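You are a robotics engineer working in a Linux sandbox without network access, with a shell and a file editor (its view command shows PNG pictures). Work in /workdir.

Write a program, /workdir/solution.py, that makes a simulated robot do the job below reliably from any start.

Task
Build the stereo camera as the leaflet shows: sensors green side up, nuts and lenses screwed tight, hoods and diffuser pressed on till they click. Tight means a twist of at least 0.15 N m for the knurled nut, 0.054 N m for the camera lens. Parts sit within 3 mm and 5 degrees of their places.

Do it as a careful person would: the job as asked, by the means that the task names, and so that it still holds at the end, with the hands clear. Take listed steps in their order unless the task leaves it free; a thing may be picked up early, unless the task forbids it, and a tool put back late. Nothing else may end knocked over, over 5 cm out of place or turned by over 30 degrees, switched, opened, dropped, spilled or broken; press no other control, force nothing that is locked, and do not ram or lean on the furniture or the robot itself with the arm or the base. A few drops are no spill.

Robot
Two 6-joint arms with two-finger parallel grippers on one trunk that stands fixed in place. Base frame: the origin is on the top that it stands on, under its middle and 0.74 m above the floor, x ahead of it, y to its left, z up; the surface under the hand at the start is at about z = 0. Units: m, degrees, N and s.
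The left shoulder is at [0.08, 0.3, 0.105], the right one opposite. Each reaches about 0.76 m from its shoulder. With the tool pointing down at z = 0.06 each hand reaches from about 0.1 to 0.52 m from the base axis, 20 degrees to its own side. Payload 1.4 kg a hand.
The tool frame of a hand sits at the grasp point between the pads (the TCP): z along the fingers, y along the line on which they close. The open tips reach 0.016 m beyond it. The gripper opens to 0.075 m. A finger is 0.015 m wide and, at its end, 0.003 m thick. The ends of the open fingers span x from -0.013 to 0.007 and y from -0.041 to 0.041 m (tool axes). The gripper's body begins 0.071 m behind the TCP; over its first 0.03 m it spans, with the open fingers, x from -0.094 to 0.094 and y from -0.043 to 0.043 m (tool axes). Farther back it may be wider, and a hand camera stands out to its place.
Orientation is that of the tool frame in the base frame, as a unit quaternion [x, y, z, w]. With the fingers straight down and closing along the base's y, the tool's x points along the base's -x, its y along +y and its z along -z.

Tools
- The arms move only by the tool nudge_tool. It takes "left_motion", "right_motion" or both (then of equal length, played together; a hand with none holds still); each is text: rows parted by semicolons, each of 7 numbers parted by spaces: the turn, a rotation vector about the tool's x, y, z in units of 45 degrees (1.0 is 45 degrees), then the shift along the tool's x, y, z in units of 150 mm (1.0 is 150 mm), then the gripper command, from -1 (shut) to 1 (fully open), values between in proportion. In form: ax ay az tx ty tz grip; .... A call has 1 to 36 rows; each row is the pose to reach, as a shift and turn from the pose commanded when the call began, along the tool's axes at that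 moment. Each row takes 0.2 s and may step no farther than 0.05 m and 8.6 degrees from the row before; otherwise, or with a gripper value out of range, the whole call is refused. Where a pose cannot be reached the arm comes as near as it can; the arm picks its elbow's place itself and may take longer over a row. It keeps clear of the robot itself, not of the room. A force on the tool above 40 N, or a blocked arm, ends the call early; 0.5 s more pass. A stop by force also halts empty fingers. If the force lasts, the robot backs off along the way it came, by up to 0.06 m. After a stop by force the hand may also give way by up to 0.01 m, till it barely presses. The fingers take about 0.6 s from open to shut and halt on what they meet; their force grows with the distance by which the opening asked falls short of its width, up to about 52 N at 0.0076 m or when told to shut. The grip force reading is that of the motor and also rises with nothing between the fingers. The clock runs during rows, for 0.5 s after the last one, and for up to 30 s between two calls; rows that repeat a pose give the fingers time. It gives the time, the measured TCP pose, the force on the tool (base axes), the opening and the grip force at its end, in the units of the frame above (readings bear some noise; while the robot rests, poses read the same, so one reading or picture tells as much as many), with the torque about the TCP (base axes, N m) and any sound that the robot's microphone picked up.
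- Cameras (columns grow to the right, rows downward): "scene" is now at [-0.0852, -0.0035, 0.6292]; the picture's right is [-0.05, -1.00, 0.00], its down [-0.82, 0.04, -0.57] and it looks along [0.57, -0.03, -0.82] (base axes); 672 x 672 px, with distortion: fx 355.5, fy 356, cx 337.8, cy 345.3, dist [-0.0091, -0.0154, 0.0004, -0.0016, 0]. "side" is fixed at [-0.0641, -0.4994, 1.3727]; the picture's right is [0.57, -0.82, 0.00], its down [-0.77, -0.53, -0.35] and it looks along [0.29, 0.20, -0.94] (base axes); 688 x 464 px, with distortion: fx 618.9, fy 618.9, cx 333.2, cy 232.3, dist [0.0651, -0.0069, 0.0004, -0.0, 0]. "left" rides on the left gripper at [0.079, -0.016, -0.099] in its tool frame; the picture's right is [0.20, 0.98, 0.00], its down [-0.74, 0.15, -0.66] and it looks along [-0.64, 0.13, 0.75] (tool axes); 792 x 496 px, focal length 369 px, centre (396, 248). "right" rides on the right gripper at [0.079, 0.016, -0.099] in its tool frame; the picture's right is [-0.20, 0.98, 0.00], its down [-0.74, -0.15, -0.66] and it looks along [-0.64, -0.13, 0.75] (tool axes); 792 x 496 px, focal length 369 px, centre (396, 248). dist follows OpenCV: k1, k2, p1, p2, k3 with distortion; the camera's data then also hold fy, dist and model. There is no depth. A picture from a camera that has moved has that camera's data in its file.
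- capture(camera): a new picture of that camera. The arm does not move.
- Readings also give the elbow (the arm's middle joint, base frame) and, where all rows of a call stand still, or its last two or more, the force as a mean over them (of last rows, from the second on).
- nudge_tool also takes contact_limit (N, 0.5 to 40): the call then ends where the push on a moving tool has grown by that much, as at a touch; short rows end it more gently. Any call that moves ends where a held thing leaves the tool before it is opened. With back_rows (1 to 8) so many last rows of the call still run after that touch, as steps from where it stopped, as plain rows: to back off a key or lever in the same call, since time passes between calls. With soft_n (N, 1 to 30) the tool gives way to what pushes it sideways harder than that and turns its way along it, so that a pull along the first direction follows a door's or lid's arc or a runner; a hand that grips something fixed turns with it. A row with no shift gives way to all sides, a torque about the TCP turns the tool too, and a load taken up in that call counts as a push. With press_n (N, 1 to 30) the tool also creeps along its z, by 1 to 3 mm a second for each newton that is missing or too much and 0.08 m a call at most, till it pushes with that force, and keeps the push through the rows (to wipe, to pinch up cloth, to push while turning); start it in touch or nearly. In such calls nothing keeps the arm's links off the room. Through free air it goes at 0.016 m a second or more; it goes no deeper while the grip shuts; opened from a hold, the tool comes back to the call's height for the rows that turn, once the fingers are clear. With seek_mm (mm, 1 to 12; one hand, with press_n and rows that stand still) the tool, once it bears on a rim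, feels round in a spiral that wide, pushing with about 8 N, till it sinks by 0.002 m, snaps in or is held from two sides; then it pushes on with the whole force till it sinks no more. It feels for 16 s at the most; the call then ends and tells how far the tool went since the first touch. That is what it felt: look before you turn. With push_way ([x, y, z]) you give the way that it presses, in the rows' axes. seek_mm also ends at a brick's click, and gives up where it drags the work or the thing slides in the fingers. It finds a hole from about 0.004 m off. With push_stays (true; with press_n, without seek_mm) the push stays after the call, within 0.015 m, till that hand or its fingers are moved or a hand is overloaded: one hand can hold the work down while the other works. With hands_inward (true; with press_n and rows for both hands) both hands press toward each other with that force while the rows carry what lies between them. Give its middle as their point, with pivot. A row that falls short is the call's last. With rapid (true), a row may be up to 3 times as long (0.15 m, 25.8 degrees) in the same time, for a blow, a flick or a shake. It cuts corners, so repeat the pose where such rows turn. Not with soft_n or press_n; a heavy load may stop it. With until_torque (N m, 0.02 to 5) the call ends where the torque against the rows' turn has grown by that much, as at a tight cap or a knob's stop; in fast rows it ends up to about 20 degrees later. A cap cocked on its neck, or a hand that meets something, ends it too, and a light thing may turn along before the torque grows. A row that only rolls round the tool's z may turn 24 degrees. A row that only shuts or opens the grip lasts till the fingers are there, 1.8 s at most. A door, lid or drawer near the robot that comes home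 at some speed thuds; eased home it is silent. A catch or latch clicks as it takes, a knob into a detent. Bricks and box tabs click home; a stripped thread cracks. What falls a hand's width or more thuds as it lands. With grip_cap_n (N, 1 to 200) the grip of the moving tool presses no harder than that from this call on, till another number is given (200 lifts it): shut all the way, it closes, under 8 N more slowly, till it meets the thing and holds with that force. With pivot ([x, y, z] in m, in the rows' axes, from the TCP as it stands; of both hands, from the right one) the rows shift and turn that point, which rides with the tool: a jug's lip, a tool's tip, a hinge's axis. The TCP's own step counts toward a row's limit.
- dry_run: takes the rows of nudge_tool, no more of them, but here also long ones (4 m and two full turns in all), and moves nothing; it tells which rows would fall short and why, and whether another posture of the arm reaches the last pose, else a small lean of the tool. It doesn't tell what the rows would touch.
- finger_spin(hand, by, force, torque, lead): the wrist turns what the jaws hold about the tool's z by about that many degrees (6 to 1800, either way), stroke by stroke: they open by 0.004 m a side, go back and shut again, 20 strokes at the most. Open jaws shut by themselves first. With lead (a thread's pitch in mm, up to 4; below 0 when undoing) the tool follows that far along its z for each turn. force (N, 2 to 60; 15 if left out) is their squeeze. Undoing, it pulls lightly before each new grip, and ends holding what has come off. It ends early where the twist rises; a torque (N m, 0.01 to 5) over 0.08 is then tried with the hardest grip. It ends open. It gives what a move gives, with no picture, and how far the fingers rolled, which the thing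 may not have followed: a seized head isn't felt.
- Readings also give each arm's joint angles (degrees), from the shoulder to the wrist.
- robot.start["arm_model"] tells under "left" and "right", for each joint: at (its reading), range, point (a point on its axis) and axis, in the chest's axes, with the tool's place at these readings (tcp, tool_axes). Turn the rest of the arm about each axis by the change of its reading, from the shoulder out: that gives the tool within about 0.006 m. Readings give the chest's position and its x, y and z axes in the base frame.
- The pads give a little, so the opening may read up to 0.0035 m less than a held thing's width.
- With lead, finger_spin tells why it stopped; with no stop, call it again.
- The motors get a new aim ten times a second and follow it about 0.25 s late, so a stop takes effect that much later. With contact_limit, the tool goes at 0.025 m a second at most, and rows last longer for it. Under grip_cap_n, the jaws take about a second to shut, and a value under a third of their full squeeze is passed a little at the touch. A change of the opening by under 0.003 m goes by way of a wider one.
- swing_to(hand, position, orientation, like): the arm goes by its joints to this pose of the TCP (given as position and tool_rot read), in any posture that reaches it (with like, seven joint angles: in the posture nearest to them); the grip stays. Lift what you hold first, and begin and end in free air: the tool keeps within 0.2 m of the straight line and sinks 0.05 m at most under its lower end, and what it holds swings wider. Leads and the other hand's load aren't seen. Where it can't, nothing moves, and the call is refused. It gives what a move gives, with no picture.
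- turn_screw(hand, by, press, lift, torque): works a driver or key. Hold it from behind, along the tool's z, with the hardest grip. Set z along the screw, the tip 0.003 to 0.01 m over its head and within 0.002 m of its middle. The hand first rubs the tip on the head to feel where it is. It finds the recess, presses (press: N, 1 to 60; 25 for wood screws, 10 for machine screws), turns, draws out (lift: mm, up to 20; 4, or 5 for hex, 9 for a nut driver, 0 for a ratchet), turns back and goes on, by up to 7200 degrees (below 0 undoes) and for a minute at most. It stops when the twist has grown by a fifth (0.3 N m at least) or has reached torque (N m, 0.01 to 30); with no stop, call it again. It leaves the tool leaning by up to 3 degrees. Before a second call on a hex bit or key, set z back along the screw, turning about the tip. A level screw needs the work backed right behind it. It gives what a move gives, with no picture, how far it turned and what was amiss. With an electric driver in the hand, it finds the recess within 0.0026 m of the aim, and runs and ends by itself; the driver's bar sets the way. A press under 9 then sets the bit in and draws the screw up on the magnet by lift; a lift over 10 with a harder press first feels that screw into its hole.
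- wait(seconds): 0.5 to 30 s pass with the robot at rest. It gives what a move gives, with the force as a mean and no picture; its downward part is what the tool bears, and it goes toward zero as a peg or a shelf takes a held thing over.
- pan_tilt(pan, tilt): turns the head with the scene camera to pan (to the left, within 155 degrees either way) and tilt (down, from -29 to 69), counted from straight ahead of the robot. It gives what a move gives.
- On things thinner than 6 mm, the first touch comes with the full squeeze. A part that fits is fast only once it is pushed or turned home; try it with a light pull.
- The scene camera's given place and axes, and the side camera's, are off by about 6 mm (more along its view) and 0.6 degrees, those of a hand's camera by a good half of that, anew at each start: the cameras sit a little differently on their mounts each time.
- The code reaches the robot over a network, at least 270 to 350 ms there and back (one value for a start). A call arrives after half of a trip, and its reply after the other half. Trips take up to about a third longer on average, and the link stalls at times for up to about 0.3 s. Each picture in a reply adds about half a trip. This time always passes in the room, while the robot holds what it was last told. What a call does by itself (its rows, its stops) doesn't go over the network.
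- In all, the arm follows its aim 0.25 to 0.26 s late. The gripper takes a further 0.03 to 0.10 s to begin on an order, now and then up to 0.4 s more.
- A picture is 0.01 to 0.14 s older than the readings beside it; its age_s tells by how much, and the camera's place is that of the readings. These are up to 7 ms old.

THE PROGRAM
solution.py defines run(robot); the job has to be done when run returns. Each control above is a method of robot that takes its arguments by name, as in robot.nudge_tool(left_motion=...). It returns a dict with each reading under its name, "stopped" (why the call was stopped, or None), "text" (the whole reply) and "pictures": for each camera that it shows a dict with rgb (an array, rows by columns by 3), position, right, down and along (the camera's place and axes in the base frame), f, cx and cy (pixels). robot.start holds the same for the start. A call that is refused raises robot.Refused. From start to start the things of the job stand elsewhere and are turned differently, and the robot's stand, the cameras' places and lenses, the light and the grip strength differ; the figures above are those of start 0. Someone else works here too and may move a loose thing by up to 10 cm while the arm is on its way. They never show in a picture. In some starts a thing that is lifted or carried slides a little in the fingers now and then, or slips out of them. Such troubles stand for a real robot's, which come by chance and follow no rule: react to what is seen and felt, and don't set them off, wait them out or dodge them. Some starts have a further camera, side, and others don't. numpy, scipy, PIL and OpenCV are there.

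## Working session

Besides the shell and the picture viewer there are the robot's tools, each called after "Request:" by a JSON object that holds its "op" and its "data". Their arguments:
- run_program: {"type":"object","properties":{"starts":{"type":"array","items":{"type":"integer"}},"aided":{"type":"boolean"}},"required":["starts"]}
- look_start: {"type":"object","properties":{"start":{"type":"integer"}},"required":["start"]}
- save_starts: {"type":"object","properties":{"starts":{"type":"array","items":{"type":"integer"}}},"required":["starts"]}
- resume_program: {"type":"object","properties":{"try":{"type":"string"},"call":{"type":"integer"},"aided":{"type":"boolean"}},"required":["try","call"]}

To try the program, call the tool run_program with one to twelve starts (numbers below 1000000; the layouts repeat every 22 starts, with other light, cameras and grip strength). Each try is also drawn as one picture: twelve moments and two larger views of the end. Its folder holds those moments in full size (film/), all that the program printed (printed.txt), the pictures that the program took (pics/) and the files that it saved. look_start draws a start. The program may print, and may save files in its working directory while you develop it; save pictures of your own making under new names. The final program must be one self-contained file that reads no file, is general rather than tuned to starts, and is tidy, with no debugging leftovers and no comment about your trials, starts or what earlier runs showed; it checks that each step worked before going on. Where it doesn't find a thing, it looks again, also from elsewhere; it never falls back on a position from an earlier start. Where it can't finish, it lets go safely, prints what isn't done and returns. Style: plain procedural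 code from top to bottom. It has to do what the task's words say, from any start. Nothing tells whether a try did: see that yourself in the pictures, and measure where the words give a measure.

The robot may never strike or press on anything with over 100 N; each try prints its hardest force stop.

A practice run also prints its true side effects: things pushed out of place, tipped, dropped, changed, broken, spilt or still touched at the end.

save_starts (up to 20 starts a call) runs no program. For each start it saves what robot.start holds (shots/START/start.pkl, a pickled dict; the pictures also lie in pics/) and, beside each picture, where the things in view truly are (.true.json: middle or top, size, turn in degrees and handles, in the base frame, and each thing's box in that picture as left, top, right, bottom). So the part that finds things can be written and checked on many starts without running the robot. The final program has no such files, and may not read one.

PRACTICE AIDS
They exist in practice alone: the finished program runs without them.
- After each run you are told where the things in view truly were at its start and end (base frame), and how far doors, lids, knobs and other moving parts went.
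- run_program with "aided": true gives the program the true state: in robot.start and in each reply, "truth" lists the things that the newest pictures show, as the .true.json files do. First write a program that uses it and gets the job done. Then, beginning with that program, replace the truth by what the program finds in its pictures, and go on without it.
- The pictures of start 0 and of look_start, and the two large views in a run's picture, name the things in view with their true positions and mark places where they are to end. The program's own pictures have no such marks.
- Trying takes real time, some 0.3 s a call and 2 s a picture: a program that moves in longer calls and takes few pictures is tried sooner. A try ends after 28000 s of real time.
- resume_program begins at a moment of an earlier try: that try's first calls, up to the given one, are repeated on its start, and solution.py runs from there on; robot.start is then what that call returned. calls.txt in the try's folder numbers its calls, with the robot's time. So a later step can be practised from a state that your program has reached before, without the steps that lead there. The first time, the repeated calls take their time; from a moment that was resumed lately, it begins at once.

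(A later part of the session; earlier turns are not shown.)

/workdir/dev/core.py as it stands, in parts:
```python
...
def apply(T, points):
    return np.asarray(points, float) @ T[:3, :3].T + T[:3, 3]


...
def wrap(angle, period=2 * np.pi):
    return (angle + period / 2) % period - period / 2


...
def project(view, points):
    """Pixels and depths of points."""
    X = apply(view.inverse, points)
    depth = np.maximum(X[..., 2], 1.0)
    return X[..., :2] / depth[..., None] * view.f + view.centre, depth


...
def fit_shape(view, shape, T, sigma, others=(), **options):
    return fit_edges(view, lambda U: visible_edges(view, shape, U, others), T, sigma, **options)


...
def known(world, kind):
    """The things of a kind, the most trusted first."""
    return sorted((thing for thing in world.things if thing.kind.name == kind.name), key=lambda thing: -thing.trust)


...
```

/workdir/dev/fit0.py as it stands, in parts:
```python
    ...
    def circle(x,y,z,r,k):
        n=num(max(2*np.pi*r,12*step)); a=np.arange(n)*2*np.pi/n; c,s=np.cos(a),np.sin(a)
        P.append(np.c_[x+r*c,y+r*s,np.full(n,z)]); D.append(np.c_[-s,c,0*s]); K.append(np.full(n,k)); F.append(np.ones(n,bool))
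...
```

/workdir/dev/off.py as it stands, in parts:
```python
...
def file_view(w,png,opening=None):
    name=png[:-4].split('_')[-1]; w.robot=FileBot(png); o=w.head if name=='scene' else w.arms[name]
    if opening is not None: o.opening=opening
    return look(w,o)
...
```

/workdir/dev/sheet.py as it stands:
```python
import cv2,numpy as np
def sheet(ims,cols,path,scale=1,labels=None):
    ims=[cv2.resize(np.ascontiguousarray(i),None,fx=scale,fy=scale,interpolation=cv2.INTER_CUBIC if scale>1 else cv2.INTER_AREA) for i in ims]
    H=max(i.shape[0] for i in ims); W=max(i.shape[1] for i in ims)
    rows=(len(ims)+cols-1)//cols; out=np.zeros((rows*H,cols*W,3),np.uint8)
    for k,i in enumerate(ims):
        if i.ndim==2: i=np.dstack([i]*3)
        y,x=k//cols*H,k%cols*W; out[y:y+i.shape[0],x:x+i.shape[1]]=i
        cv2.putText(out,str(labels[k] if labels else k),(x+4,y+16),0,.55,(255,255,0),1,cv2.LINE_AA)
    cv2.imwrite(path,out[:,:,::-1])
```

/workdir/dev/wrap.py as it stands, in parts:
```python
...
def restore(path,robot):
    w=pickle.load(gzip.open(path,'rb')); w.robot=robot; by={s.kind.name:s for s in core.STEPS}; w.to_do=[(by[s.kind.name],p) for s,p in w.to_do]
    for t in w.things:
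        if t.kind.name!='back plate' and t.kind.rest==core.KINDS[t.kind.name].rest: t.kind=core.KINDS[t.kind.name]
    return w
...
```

```bash
cd /workdir/runs; grep -h "since the first" 020_start*/out.txt | sed 's/.*stopped in row/row/' | cut -c1-260; for s in 0 13 3; do echo $s; grep -E "calibrated|SETB|lined|work|lower|picked" 020_start$s/out.txt | cut -c1-130 | sed 's/^\[[0-9]* [0-9]*s\] *//' | tail -$([ $s = 0 ] && echo 10 || echo 32); done
```

```text
row 2 (left hand): it sank and bears again, or is held from two sides; the commanded pose is now th {'the left tool went since the first touch': [0.0023, -0.0008, -0.0191]}
row 2 (right hand): it sank and bears again, or is held from two sides; the commanded pose is now t {'the right tool went since the first touch': [0.0018, 0.0009, -0.0196]}
row 2 (right hand): it sank and bears again, or is held from two sides; the commanded pose is now t {'the right tool went since the first touch': [0.0009, 0.0005, -0.0119]}
row 2 (left hand): it sank and bears again, or is held from two sides; the commanded pose is now th {'the left tool went since the first touch': [-0.002, -0.0004, -0.0192]}
row 2 (left hand): it sank and bears again, or is held from two sides; the commanded pose is now th {'the left tool went since the first touch': [-0.0009, 0.0018, -0.0123]}
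row 2 (left hand): it sank and bears again, or is held from two sides; the commanded pose is now th {'the left tool went since the first touch': [-0.0027, 0.0011, -0.0112]}
row 2 (left hand): it sank and bears again, or is held from two sides; the commanded pose is now th {'the left tool went since the first touch': [0.0004, 0.0012, -0.0122]}
0
work (0.1 -0.1 0.3 0.2 0.0 -0.0) su 0.77
lined (-0.8 0.4 8.0 0.2 0.0 -0.1) F(2.4 -2.2 0.5) cmd (0.4 -0.8 2.5)
lower 1.0 (-1.0 0.4 0.5 0.2 -0.1 -0.1) F(0.6 0.2 -0.2)
lower -3.0 (-0.8 0.0 -0.1 0.2 -0.3 -0.3) F(0.9 -0.9 3.5)
picked open 38.6 su 0.82 (0.1 0.6 -1.5 0.1 -0.2 -0.0)
work (1.6 2.4 1.0 0.0 0.1 0.3) su 0.77
work (0.5 -0.2 -0.0 0.1 0.0 -0.0) su 0.76
lined (0.1 -0.2 11.2 -0.2 0.1 -0.1) F(-0.1 0.2 0.8) cmd (-0.0 0.2 -0.8)
lower 1.0 (-0.2 0.1 10.8 0.0 -0.0 -0.1) F(-0.4 -0.1 5.9)
lower -3.0 (0.0 -0.0 -1.1 0.4 -0.0 0.1) F(0.3 -0.1 1.0)
13
calibrated left (-0.1 -0.3 -0.4 -2.8 0.6 1.0 0.0 0.2 0.1 0.9) (-7.7 -2.5 3.0) mount (0.2 1.1 0.4) misfit (0.5 1.2 2.6)
calibrated right (-0.5 -1.1 1.4 -0.7 -0.0 0.9 0.1 -0.1 0.1 0.1) (-4.0 2.7 2.7) mount (2.8 0.8 -3.2) misfit (0.6 1.7 3.5)
picked open 35.4 su 0.76 (0.1 0.0 0.7 0.0 -0.3 -0.1)
work (0.8 -0.3 -1.3 -0.3 1.2 0.0) su 0.87
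work (0.1 -0.5 -0.5 -0.2 0.5 -0.1) su 0.79
lined (1.0 -0.8 17.4 -0.1 0.1 -0.3) F(1.0 -1.6 -0.6) cmd (0.9 0.4 1.0)
lower 9.0 (0.5 -0.4 11.2 -0.1 0.0 -0.1) F(-0.6 0.6 0.6)
lower -3.0 (0.3 -0.5 0.4 -0.1 -0.1 -0.1) F(0.2 -1.3 3.1)
picked open 35.4 su 0.88 (0.3 -0.0 0.4 -0.0 -0.3 0.1)
work (-1.4 1.5 0.0 -0.1 0.9 -0.1) su 0.91
work (-0.5 -0.1 0.1 -0.0 0.0 -0.0) su 0.86
lined (-1.9 0.9 20.1 0.2 0.2 0.1) F(0.0 -1.1 0.4) cmd (-0.9 -2.1 -1.6)
lower 9.0 (-1.6 1.0 19.8 0.4 0.2 0.1) F(-0.1 0.3 7.8)
lower -3.0 (0.2 0.4 0.3 0.4 -0.2 -0.2) F(-2.0 0.6 1.0)
picked open 22.9 su 1.00 (-0.9 0.0 0.7 0.3 0.0 0.3)
work (0.1 -1.0 -1.9 -0.0 1.0 0.2) su 0.84
work (1.3 -0.6 -0.3 -0.0 0.4 0.1) su 0.78
lined (1.9 -0.8 14.4 -0.0 -0.2 -0.4) F(-0.8 2.0 -1.1) cmd (0.8 1.4 -3.9)
lower 1.0 (2.5 -0.7 13.7 0.8 -0.4 -0.4) F(-2.0 0.5 4.7)
lower -3.0 (-0.1 0.2 1.8 0.6 -0.1 -0.3) F(-0.5 0.8 1.5)
lower -9.0 (-0.2 0.3 1.6 0.6 -0.1 -0.1) F(0.0 -0.1 3.1)
picked open 22.9 su 1.00 (-0.9 -0.0 -1.5 -0.1 0.2 0.2)
work (-0.9 1.1 -0.1 -0.1 0.8 -0.3) su 0.88
work (0.3 -0.5 0.3 -0.1 0.1 0.1) su 0.87
lined (0.4 1.3 13.4 0.4 0.1 -0.1) F(0.7 -1.8 3.2) cmd (-1.2 0.3 -2.8)
lower 1.0 (-0.0 1.4 13.1 0.8 0.2 -0.1) F(-0.4 -1.5 6.6)
lower -3.0 (0.3 -0.5 1.2 0.4 -0.1 -0.2) F(-1.4 0.8 1.8)
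3
calibrated left (0.0 -0.3 0.4 1.8 2.4 1.0 0.0 -0.0 0.5 -0.0) (8.2 1.5 -1.7) mount (0.9 0.7 -4.3) misfit (0.3 0.7 1.8)
calibrated right (-0.5 0.9 1.1 1.4 1.5 2.2 -0.0 -0.3 -0.2 -0.6) (2.1 4.4 -5.9) mount (-0.4 2.8 -5.7) misfit (0.5 1.2 2.8
picked open 35.6 su 0.86 (-0.1 -0.0 0.1 -0.3 -0.2 -0.2)
work (0.5 1.5 0.4 0.4 0.2 0.3) su 0.91
work (-0.7 0.0 -0.0 0.0 -0.1 0.2) su 0.93
lined (0.1 0.3 18.0 0.1 0.1 -0.1) F(-0.2 0.0 -0.7) cmd (0.5 -0.1 0.5)
lower 9.0 (-0.0 0.3 9.4 0.0 0.0 0.0) F(0.9 0.8 -0.2)
lower -3.0 (1.1 0.1 -1.0 0.1 0.1 0.2) F(-0.2 0.2 2.8)
picked open 35.6 su 0.85 (-0.8 0.0 0.2 -0.0 -0.2 -0.2)
work (-1.0 -2.0 -2.4 0.4 -0.8 -0.3) su 0.86
work (0.1 0.5 0.2 0.3 -0.1 -0.1) su 0.84
lined (-0.0 0.4 18.2 0.1 -0.1 0.1) F(-0.6 -0.4 0.3) cmd (-0.1 -0.3 0.9)
lower 9.0 (0.4 0.1 10.0 -0.1 0.0 0.0) F(0.2 -0.4 -0.6)
lower -3.0 (0.5 -0.1 0.6 0.1 0.0 0.0) F(-0.1 -0.5 2.0)
picked open 38.8 su 0.98 (-0.1 0.4 -0.7 0.1 0.1 0.2)
work (0.2 -0.9 0.1 -0.2 -0.1 -0.5) su 0.80
work (-0.1 0.1 0.1 0.0 -0.1 0.0) su 0.79
lined (-0.0 -0.6 10.6 -0.1 0.2 0.0) F(-0.2 0.2 -0.6) cmd (0.6 0.0 -0.0)
lower 1.0 (-0.0 0.1 2.6 0.2 0.2 0.1) F(1.3 0.1 0.8)
lower -3.0 (-0.3 0.4 -0.8 0.2 0.2 0.1) F(-0.2 0.0 0.3)
picked open 22.8 su 1.00 (-0.8 0.1 0.2 0.4 -0.0 0.5)
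work (-0.2 -0.4 -2.5 0.3 -0.4 0.2) su 0.77
work (-0.8 0.3 0.0 0.2 -0.1 0.2) su 0.75
lined (0.6 -0.2 14.5 0.1 0.0 -0.0) F(-0.4 0.0 1.2) cmd (0.4 0.5 -4.0)
lower 1.0 (0.3 0.2 13.7 0.3 0.1 -0.0) F(-1.3 -1.0 8.4)
lower -3.0 (-0.5 0.4 1.8 0.2 0.1 -0.0) F(-0.4 -0.6 3.7)
lower -9.0 (-0.7 0.6 1.3 0.3 0.2 0.0) F(0.2 -2.4 9.9)
```

```bash
cd /workdir/dev; cat >> off.py <<'E'
import wrap
def run_view(run,n,ckpt=None):
    """the view taken at call n of a run, with the last checkpoint's world"""
    d=f'/workdir/runs/{run}'; cks=sorted(int(f.split('/w')[-1].split('.')[0]) for f in glob.glob(d+'/w*.gz'))
    w=wrap.restore(f'{d}/w{ckpt or max([c for c in cks if c<=n] or cks[:1])}.pkl.gz',None)
    caps=[json.loads(l) for l in open(d+'/caps.txt')]; fs=sorted(glob.glob(d+'/pics/*.png'),key=lambda f:int(os.path.basename(f).split('_')[0]))[-len(caps):]
    i=max(j for j,c in enumerate(caps) if c[0]<=n); c=caps[i]; assert c[1] in fs[i],(c,fs[i])
    return w,file_view(w,fs[i],None if c[1]=='scene' else 1000*c[2 if c[1]=='left' else 3])
import os
E
grep -m2 "  work" ../runs/020_start3/out.txt; python - <<'E'
from off import *
n=int([l for l in open('/workdir/runs/020_start3/out.txt') if '  work' in l][1][1:].split()[0])
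w,v=run_view('020_start3',n); work=known(w,w.work_kind)[0]
T,su,_=fit_shape(v,w.work_kind.shape,work.spot.pose,(4,4,1.5,.01,.01,.02),search=10); print(su)
im=cv2.resize(v.rgb,None,fx=3,fy=3,interpolation=cv2.INTER_CUBIC)
for x in (-75,-45,45,75,108,-108):
    for z in ((8,24,28) if abs(x)<100 else (8,50,54)):
        p=(project(v,apply(T,(x,0,z)))[0]+.5)*3; cv2.circle(im,tuple(np.int32(p)),2,(255,0,0),-1)
cv2.imwrite('/workdir/view/c.png',im[0:900,300:2100,::-1])
E
```

```text
[61 155s]   work (0.5 1.5 0.4 0.4 0.2 0.3) su 0.91
[63 157s]   work (-0.7 0.0 -0.0 0.0 -0.1 0.2) su 0.93Traceback (most recent call last):
  File "<stdin>", line 3, in <module>
  File "/workdir/dev/off.py", line 43, in run_view
    return w,file_view(w,fs[i],None if c[1]=='scene' else 1000*c[2 if c[1]=='left' else 3])
                                                          ~~~~^~~~~~~~~~~~~~~~~~~~~~~~~~~~
TypeError: unsupported operand type(s) for *: 'int' and 'NoneType'
```

View /workdir/view/c.png

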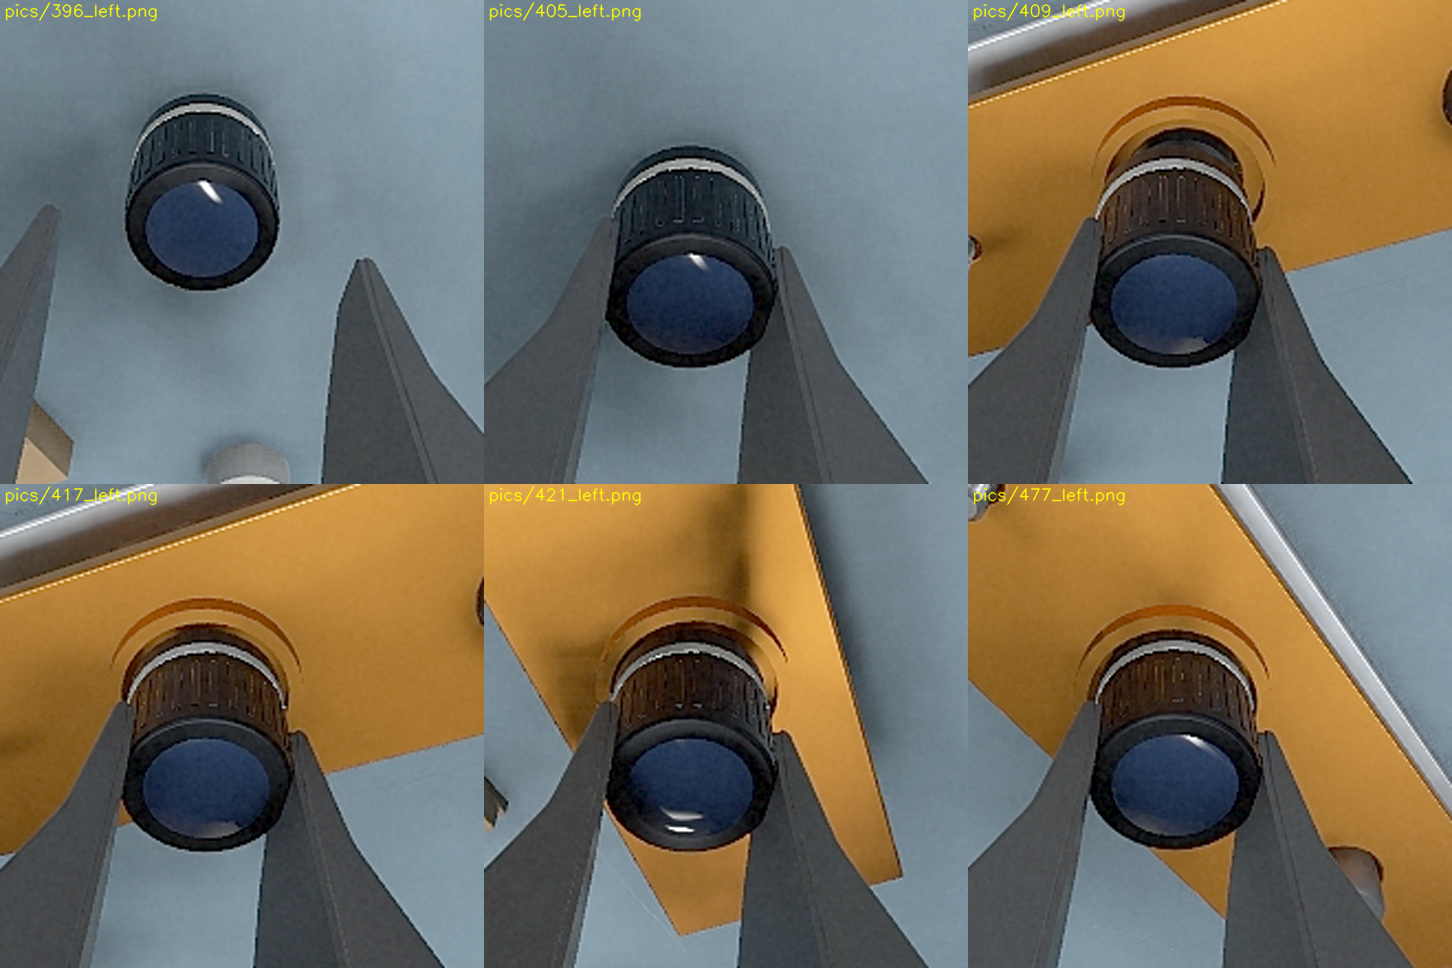

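```bash
cd /workdir; ls; wc -l src/*.py dev/*.py; ls runs | tail -12
```

```text
dev
pics
runs
shots
solution.py
src
start0
view
   202 src/a_base.py
   103 src/b_parts.py
   205 src/c_edges.py
    89 src/d_motion.py
   125 src/e_views.py
   217 src/f_detect.py
   200 src/g_space.py
   208 src/h_survey.py
   121 src/i_plan.py
   297 src/j_steps.py
    50 dev/ba0.py
     4 dev/build.py
  1767 dev/core.py
    55 dev/dv.py
    17 dev/e1.py
    15 dev/e2.py
    27 dev/e3.py
    39 dev/e4.py
    15 dev/e5.py
   138 dev/fit0.py
    19 dev/gm.py
    30 dev/kin.py
    79 dev/lib0.py
    46 dev/mat.py
    10 dev/montage.py
    44 dev/off.py
     6 dev/sh.py
    10 dev/sheet.py
    21 dev/sv.py
     5 dev/t_all.py
    30 dev/t_det.py
     6 dev/t_leaf.py
    20 dev/t_lens.py
     9 dev/t_map.py
     9 dev/t_pl.py
    39 dev/t_plan.py
     4 dev/t_prof.py
    17 dev/tm.py
    17 dev/truth.py
    93 dev/wrap.py
    77 dev/x1.py
    24 dev/x10.py
     7 dev/x2.py
    20 dev/x3.py
    21 dev/x4.py
    37 dev/x5.py
    32 dev/x6.py
    25 dev/x7.py
    13 dev/x8.py
    21 dev/x9.py
  4685 total
012_start13
013_start13
014_start13
015_start13
016_start13
017_start13
018_start13
019_start13
020_start0
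020_start13
020_start3
020_start8
```

```bash
cd /workdir; cat src/a_base.py src/b_parts.py
```

```text
"""Builds the stereo camera from its loose parts with two arms.

Lengths are in mm and angles in radians, except where the robot is spoken to.
Poses are 4 x 4 matrices. A part's frame has its origin in the middle of its
underside, z up and x along its long side.
"""
import math
from types import SimpleNamespace as Record

import cv2
import numpy as np
from scipy.spatial.transform import Rotation

DEG = np.pi / 180
UP = np.array([0.0, 0, 1])


class Setback(Exception):
    """Something did not go as planned, and the step has to be tried again."""


# ---------------------------------------------------------------- poses

def pose(x=0.0, y=0.0, z=0.0, yaw=0.0):
    c, s = np.cos(yaw), np.sin(yaw)
    return np.array([[c, -s, 0, x], [s, c, 0, y], [0, 0, 1, z], [0, 0, 0, 1.0]])


def frame(rotation, position):
    T = np.eye(4)
    T[:3, :3], T[:3, 3] = rotation, position
    return T


def inverse(T):
    return frame(T[:3, :3].T, -T[:3, :3].T @ T[:3, 3])


def turn(vector):
    return cv2.Rodrigues(np.array(vector, float))[0]


def about(axis, angle):
    """The rotation about the x, y or z axis (0, 1, 2)."""
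    R, i, j = np.eye(3), (axis + 1) % 3, (axis + 2) % 3
    R[i, i] = R[j, j] = math.cos(angle)
    R[j, i] = math.sin(angle)
    R[i, j] = -R[j, i]
    return R


def twist(v):
    """The pose for a shift v[:3] and a rotation vector v[3:]."""
    return frame(turn(v[3:]), v[:3])


def untwist(T):
    return np.r_[T[:3, 3], Rotation.from_matrix(T[:3, :3]).as_rotvec()]


def apply(T, points):
    return np.asarray(points, float) @ T[:3, :3].T + T[:3, 3]


def yaw_of(T):
    return np.arctan2(T[1, 0], T[0, 0])


def wrap(angle, period=2 * np.pi):
    return (angle + period / 2) % period - period / 2


def length(v):
    return np.linalg.norm(v, axis=-1)


def apart(A, B):
    """Distance and angle between two poses."""
    cosine = (np.sum(A[:3, :3] * B[:3, :3]) - 1) / 2
    return length(A[:3, 3] - B[:3, 3]), np.arccos(np.clip(cosine, -1, 1))


def raised(T, height):
    return pose(z=height) @ T


# ---------------------------------------------------------------- the arms

SIDE = {"left": 1, "right": -1}
DOWN = np.diag([-1.0, 1, -1, 1])
UPPER_ARM, FOREARM, WRIST_DROP = 264.0, np.array([245.0, 0, 60]), 74.0
WRIST_TO_TCP = np.array([44.0, 0, 166.3])
JOINT_RANGE = DEG * np.array([[-145, -85, -64, -176, -86, -116], [145, 115, 83, -3, 86, 116]])
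TIP = 15.5  # the fingertips, beyond the TCP
ARM_ERROR = np.r_[np.full(6, 2 * DEG), np.full(4, 0.4 * DEG), 5, 5, 4, np.full(3, 0.6 * DEG)]


def arm_base(hand):
    return np.array([60.0, 300.0 * SIDE[hand], 105.0])


def chain(hand, q):
    """The tool's pose, and a point on and the direction of each joint's axis."""
    yawed = about(2, q[0])
    upper, fore, wrist = (yawed @ about(1, a) for a in np.cumsum(q[1:4]))
    rolled = wrist @ about(0, q[4])
    tool = rolled @ about(2, q[5]) @ DOWN[:3, :3]
    points = np.cumsum([arm_base(hand), 20 * yawed[:, 0], UPPER_ARM * upper[:, 2],
                        fore @ FOREARM, -WRIST_DROP * wrist[:, 2], (0, 0, 0)], axis=0)
    axes = np.array([(0, 0, 1), *[yawed[:, 1]] * 3, wrist[:, 0], rolled[:, 2]])
    return frame(tool, points[5] + tool @ WRIST_TO_TCP), points, axes


def joints_for(hand, T):
    """Joint angles that put the tool at T; NaN where the arm is too short."""
    d = T[:3, 3] - T[:3, :3] @ WRIST_TO_TCP - arm_base(hand)
    yaw = np.arctan2(d[1], d[0])
    M = about(2, -yaw) @ T[:3, :3] @ DOWN[:3, :3]
    pitch = np.arctan2(M[0, 2], M[2, 2])
    x = np.hypot(d[0], d[1]) - 20 + WRIST_DROP * np.sin(pitch)
    z = d[2] + WRIST_DROP * np.cos(pitch)
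    span = np.hypot(x, z)
    cosine = (UPPER_ARM ** 2 + span ** 2 - FOREARM @ FOREARM) / (2 * UPPER_ARM * span)
    if abs(cosine) > 0.995:
        return np.full(6, np.nan)
    upper = np.arctan2(x, z) - np.arccos(cosine)
    fore = np.arctan2(FOREARM[2], FOREARM[0]) - np.arctan2(z - UPPER_ARM * np.cos(upper),
                                                           x - UPPER_ARM * np.sin(upper))
    return np.array([yaw, upper, fore - upper, pitch - fore,
                     -np.arcsin(np.clip(M[1, 2], -1, 1)), np.arctan2(M[1, 0], M[1, 1])])


def slack(q):
    """How far the nearest joint is from the end of its range."""
    return -np.pi if np.isnan(q[0]) else np.minimum(q - JOINT_RANGE[0], JOINT_RANGE[1] - q).min()


def gravity_load(hand, q):
    """Torque of the arm's weight (N m) on the four joints that bear it."""
    T, points, axes = chain(hand, q)
    middles = np.array([*(points[1:4] + points[2:5]) / 2, points[4],
                        points[4] + T[:3, :3] @ (10, 0, 70)])
    weights = np.triu(np.tile([1.3, 1.0, 0.45, 0.35, 0.7], (4, 1))) * 0.00981
    levers = weights @ middles - weights.sum(1)[:, None] * points[1:5]
    return axes[1:5, 1] * levers[:, 0] - axes[1:5, 0] * levers[:, 1]


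def true_chain(arm, q, load):
    """chain() with the arm's errors: joint offsets, sag under load and its base's place."""
    T, points, axes = chain(arm.hand, q + arm.error[:6] + np.r_[0, arm.error[6:10] * load, 0])
    home = pose(*arm_base(arm.hand))
    base = home @ twist(arm.error[10:]) @ inverse(home)
    return base @ T, apply(base, points), axes @ base[:3, :3].T


def true_pose(arm, reading):
    q = joints_for(arm.hand, reading)
    return true_chain(arm, q, gravity_load(arm.hand, q))[0]


def reading_for(arm, T):
    """What the tool reads when it truly is at T."""
    reading = T
    for _ in range(3):
        if np.isnan(joints_for(arm.hand, reading)[0]):
            break
        reading = reading @ inverse(true_pose(arm, reading)) @ T
    return reading


def joints_at(arm, T):
    """What the joints read when the tool truly is at T."""
    return joints_for(arm.hand, reading_for(arm, T))


def tool_down(x, y, z, yaw, pitch=0.0):
    """Fingers down, leaning forward by pitch; at yaw 0 the hand's camera looks along +x."""
    return pose(x, y, z, yaw) @ twist((0, 0, 0, 0, -pitch, 0)) @ DOWN


def beads(a, b, count, radius):
    return np.c_[np.linspace(a, b, count), np.full(count, radius)]


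def arm_balls(hand, q):
    """Balls (x, y, z, radius) round an arm's links, from its foot to its hand's motor."""
    T, points, axes = chain(hand, q)
    forearm = about(2, q[0]) @ about(1, q[1] + q[2])
    return np.vstack([beads(arm_base(hand) - (0, 0, 70), points[1], 2, 48), beads(points[1], points[2], 7, 45)[1:],
                      beads(points[2] + 60 * forearm[:, 2], points[3], 7, 42),
                      beads(points[4] + 45 * axes[4], points[4], 2, 38), (*apply(T, (-44, 0, -120)), 35)])


def robot_balls(hand, q, opening=75):
    """Balls round an arm and its hand."""
    hand_balls = np.array([(86, 0, -106, 30), (35, 0, -115, 22)]
                          + [(x, side * (opening / 2 + y), z, r) for side in (-1, 1)
                             for x, y, z, r in ((-70, 0, -70, 38), (-20, 0, -65, 38), (-12, 5, -25, 27), (0, 0, 2, 16))])
    return np.vstack([arm_balls(hand, q), np.c_[apply(chain(hand, q)[0], hand_balls[:, :3]), hand_balls[:, 3]]])


MAST = np.vstack([(0, 0, 10, 56), (0, 0, 45, 45), beads((-10, 0, 75), (-150, 0, 540), 20, 27)])


# ---------------------------------------------------------------- the parts

# Colours, as ranges of brightness, redness and greenness (logarithms, against the table's).
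ANY = None
COLOURS = {
    "table": [(-0.6, 0.35, -0.06, 0.07, -0.03, 0.03)],
    "steel": [(-0.9, 1.3, 0.17, 0.42, -0.1, 0.0)],
    "mirror": [(-0.9, -0.25, -0.05, 0.3, -0.07, 0.02)],
    "dark": [(-3, -0.8, -0.2, 0.35, -0.14, 0.05), (-0.8, -0.4, 0.12, 0.3, -0.1, 0.0)],
    "hole": [(-3, 0.1, -0.2, 0.6, -0.2, 0.1)],
    "white": [(0.25, 1.3, 0.25, 0.5, -0.07, 0.01)],
    "shade": [(-0.5, 0.7, 0.15, 0.5, -0.07, 0.01)],
    "paper": [(0.1, 0.9, 0.28, 0.45, -0.07, 0.0)],
    "green": [(-1.1, 0.3, -0.25, 0.5, 0.1, 0.7)],
    "teal": [(-0.6, 0.3, -0.85, -0.1, 0.15, 0.55), (0.5, 1.0, 0.0, 0.4, -0.07, 0.2)],
    "blue": [(-1.3, 0.1, -0.8, -0.25, -0.11, 0.02)],
    "glass": [(-1.4, -0.3, -0.6, -0.12, -0.2, -0.07)],
    "brass": [(-1.3, 0.8, 0.45, 1.9, 0.08, 0.45)],
    "gleam": [(-1.3, 0.8, 0.45, 1.9, 0.08, 0.45), (0.3, 1.3, 0.2, 0.9, -0.07, 0.2)],
    "orange": [(-1.0, 0.3, 1.35, 2.4, 0.0, 0.35)],
    "wood": [(-1.2, 0.4, 0.5, 1.3, -0.05, 0.1)],
}


def box(x, y, z0, z1, half_x, half_y, top, side=None):
    return Record(kind="box", x=x, y=y, z0=z0, z1=z1, a=half_x, b=half_y, top=top, side=side or top)


def rod(x, y, z0, z1, radius, top, side=None):
    return Record(kind="rod", x=x, y=y, z0=z0, z1=z1, a=radius, b=radius, top=top, side=side or top)


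def disc(x, z, radius, colour):
    return rod(x, 0, z, z, radius, colour)


def square(z, half, colour):
    return box(0, 0, z, z, half, half, colour)


def kind_of(name, colour, shape, rest=0.0, period=None):
    """rest is the height at which such a part lies ready, period the turn that maps it onto itself."""
    return Record(name=name, colour=colour, shape=shape, rest=rest, period=period,
                  height=max(e.z1 for e in shape), width=2 * max(e.b for e in shape),
                  radius=max(np.hypot(e.a, e.b) if e.kind == "box" else e.a for e in shape))


KINDS = {k.name: k for k in [
    kind_of("back plate", "steel",
            [box(0, 0, 1.5, 7.6, 125.6, 27.5, "steel"), box(0, 0, 8, 12, 20, 20, "steel"), square(12, 17.3, "steel"),
             *[rod(x, 0, 8, 24, 1.5, "steel") for x in (-75, -45, 45, 75)],
             *[rod(x, 0, 8, 54, 2.5, "steel") for x in (-108, 108)]], period=np.pi),
    kind_of("sensor board", "green",
            [box(0, 0, 0, 8, 20, 18, "green", ANY), square(8, 5, ANY),
             disc(-15, 8, 1.9, ANY), disc(15, 8, 1.9, ANY)], period=np.pi),
    kind_of("light filter", "white",
            [box(0, 0, 0, 4, 20, 12, "white", ANY), disc(0, 4, 8, "teal"),
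             disc(-15, 4, 1.9, ANY), disc(15, 4, 1.9, ANY)], rest=14, period=np.pi),
    kind_of("lens holder", "dark",
            [box(0, 0, 0, 3.7, 20, 7, "dark"), disc(-15, 3.7, 1.85, "dark"), disc(15, 3.7, 1.85, "dark"),
             rod(0, 0, 0, 24, 10.5, "dark"), disc(0, 24, 6.27, "dark")], period=np.pi),
    kind_of("projector", "blue",
            [box(0, 0, 0, 25.6, 17, 17, "blue"), rod(0, 0, 25.6, 46, 8.9, ANY)], period=np.pi / 2),
    kind_of("spacer", "brass", [rod(0, 0, 0, 29, 8, "gleam", "brass"), disc(0, 29, 2.7, ANY)]),
    kind_of("front plate", "orange",
            [box(0, 0, 0, 5, 126, 27.8, "orange"), disc(0, 5, 9.9, ANY),
             *[e for s in (-1, 1) for e in (disc(108 * s, 5, 3.2, ANY), rod(60 * s, 0, 5, 9, 17.9, "orange"),
                                            disc(60 * s, 9, 15.4, ANY))]], rest=14, period=np.pi),
    kind_of("nut", "steel", [rod(0, 0, 5, 15, 12, "steel", "mirror"), disc(0, 15, 2.5, "hole")]),
    kind_of("lens", "dark", [rod(0, 0, 12.7, 32.3, 14, "dark"), rod(0, 0, 10, 12.7, 13.9, ANY),
                             rod(0, 0, 6, 10, 12.2, "dark"), rod(0, 0, 0, 6, 6, ANY), disc(0, 33, 10.1, "glass")]),
    kind_of("hood", "dark", [rod(0, 0, 0, 36, 21.4, "dark"), disc(0, 36, 18, ANY)]),
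    kind_of("diffuser", "white", [rod(0, 0, 0, 12.2, 12.1, "white", "shade")]),
]}


def step_of(name, places, home, entry, tip, holds, fix=None, stop=0.0, lead=2.5, tight=None, squeeze=None):
    """places: along the back plate; home, entry: the height of the part's underside when it is home and when
    it first meets the work; tip: the fingertips' height on the part; holds: (yaw, width); stop: how far above
    home it stops by itself; lead: how far it must sink to be on its way; tight: N m as read at the wrist."""
    return Record(kind=KINDS[name], places=places, home=home, entry=entry, tip=tip, holds=holds,
                  fix=fix, stop=stop, lead=lead, tight=tight, squeeze=squeeze)


STEPS = [
    step_of("sensor board", (-60, 60), 8, 24, 1.5, [(0, 36), (90, 40)]),
    step_of("light filter", (-60, 60), 16, 24, 0.8, [(0, 24), (90, 40)]),
    step_of("lens holder", (-60, 60), 20, 24, 10, [(0, 21), (45, 21), (90, 21), (135, 21)], lead=2),
    step_of("projector", (0,), 8, 12, 12, [(0, 34)], lead=2),
    step_of("spacer", (-108, 108), 8, 54, 12, [(0, 16)]),
    step_of("front plate", (0,), 37, 54, -3, [(0, 55.6)]),
    step_of("nut", (-108, 108), 42, 54, 6, [(0, 24)], "screw", stop=5.6, tight=0.26, squeeze=40),
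    step_of("lens", (-60, 60), 37.7, 44, 17, [(0, 28)], "screw", stop=3.2, lead=1.5, tight=0.15, squeeze=25),
    step_of("hood", (-60, 60), 42, 71, 14, [(0, 42.8)], "click", stop=2),
    step_of("diffuser", (0,), 46, 54, 3, [(0, 24.2)], "click", stop=2),
]
ARM_FEET = [box(60, y, 0, 20, 37, 101, ANY) for y in (-300, 300)]


def shifted(shape, x, z):
    return [Record(**{**vars(e), "x": e.x + x, "z0": e.z0 + z, "z1": e.z1 + z}) for e in shape]
```

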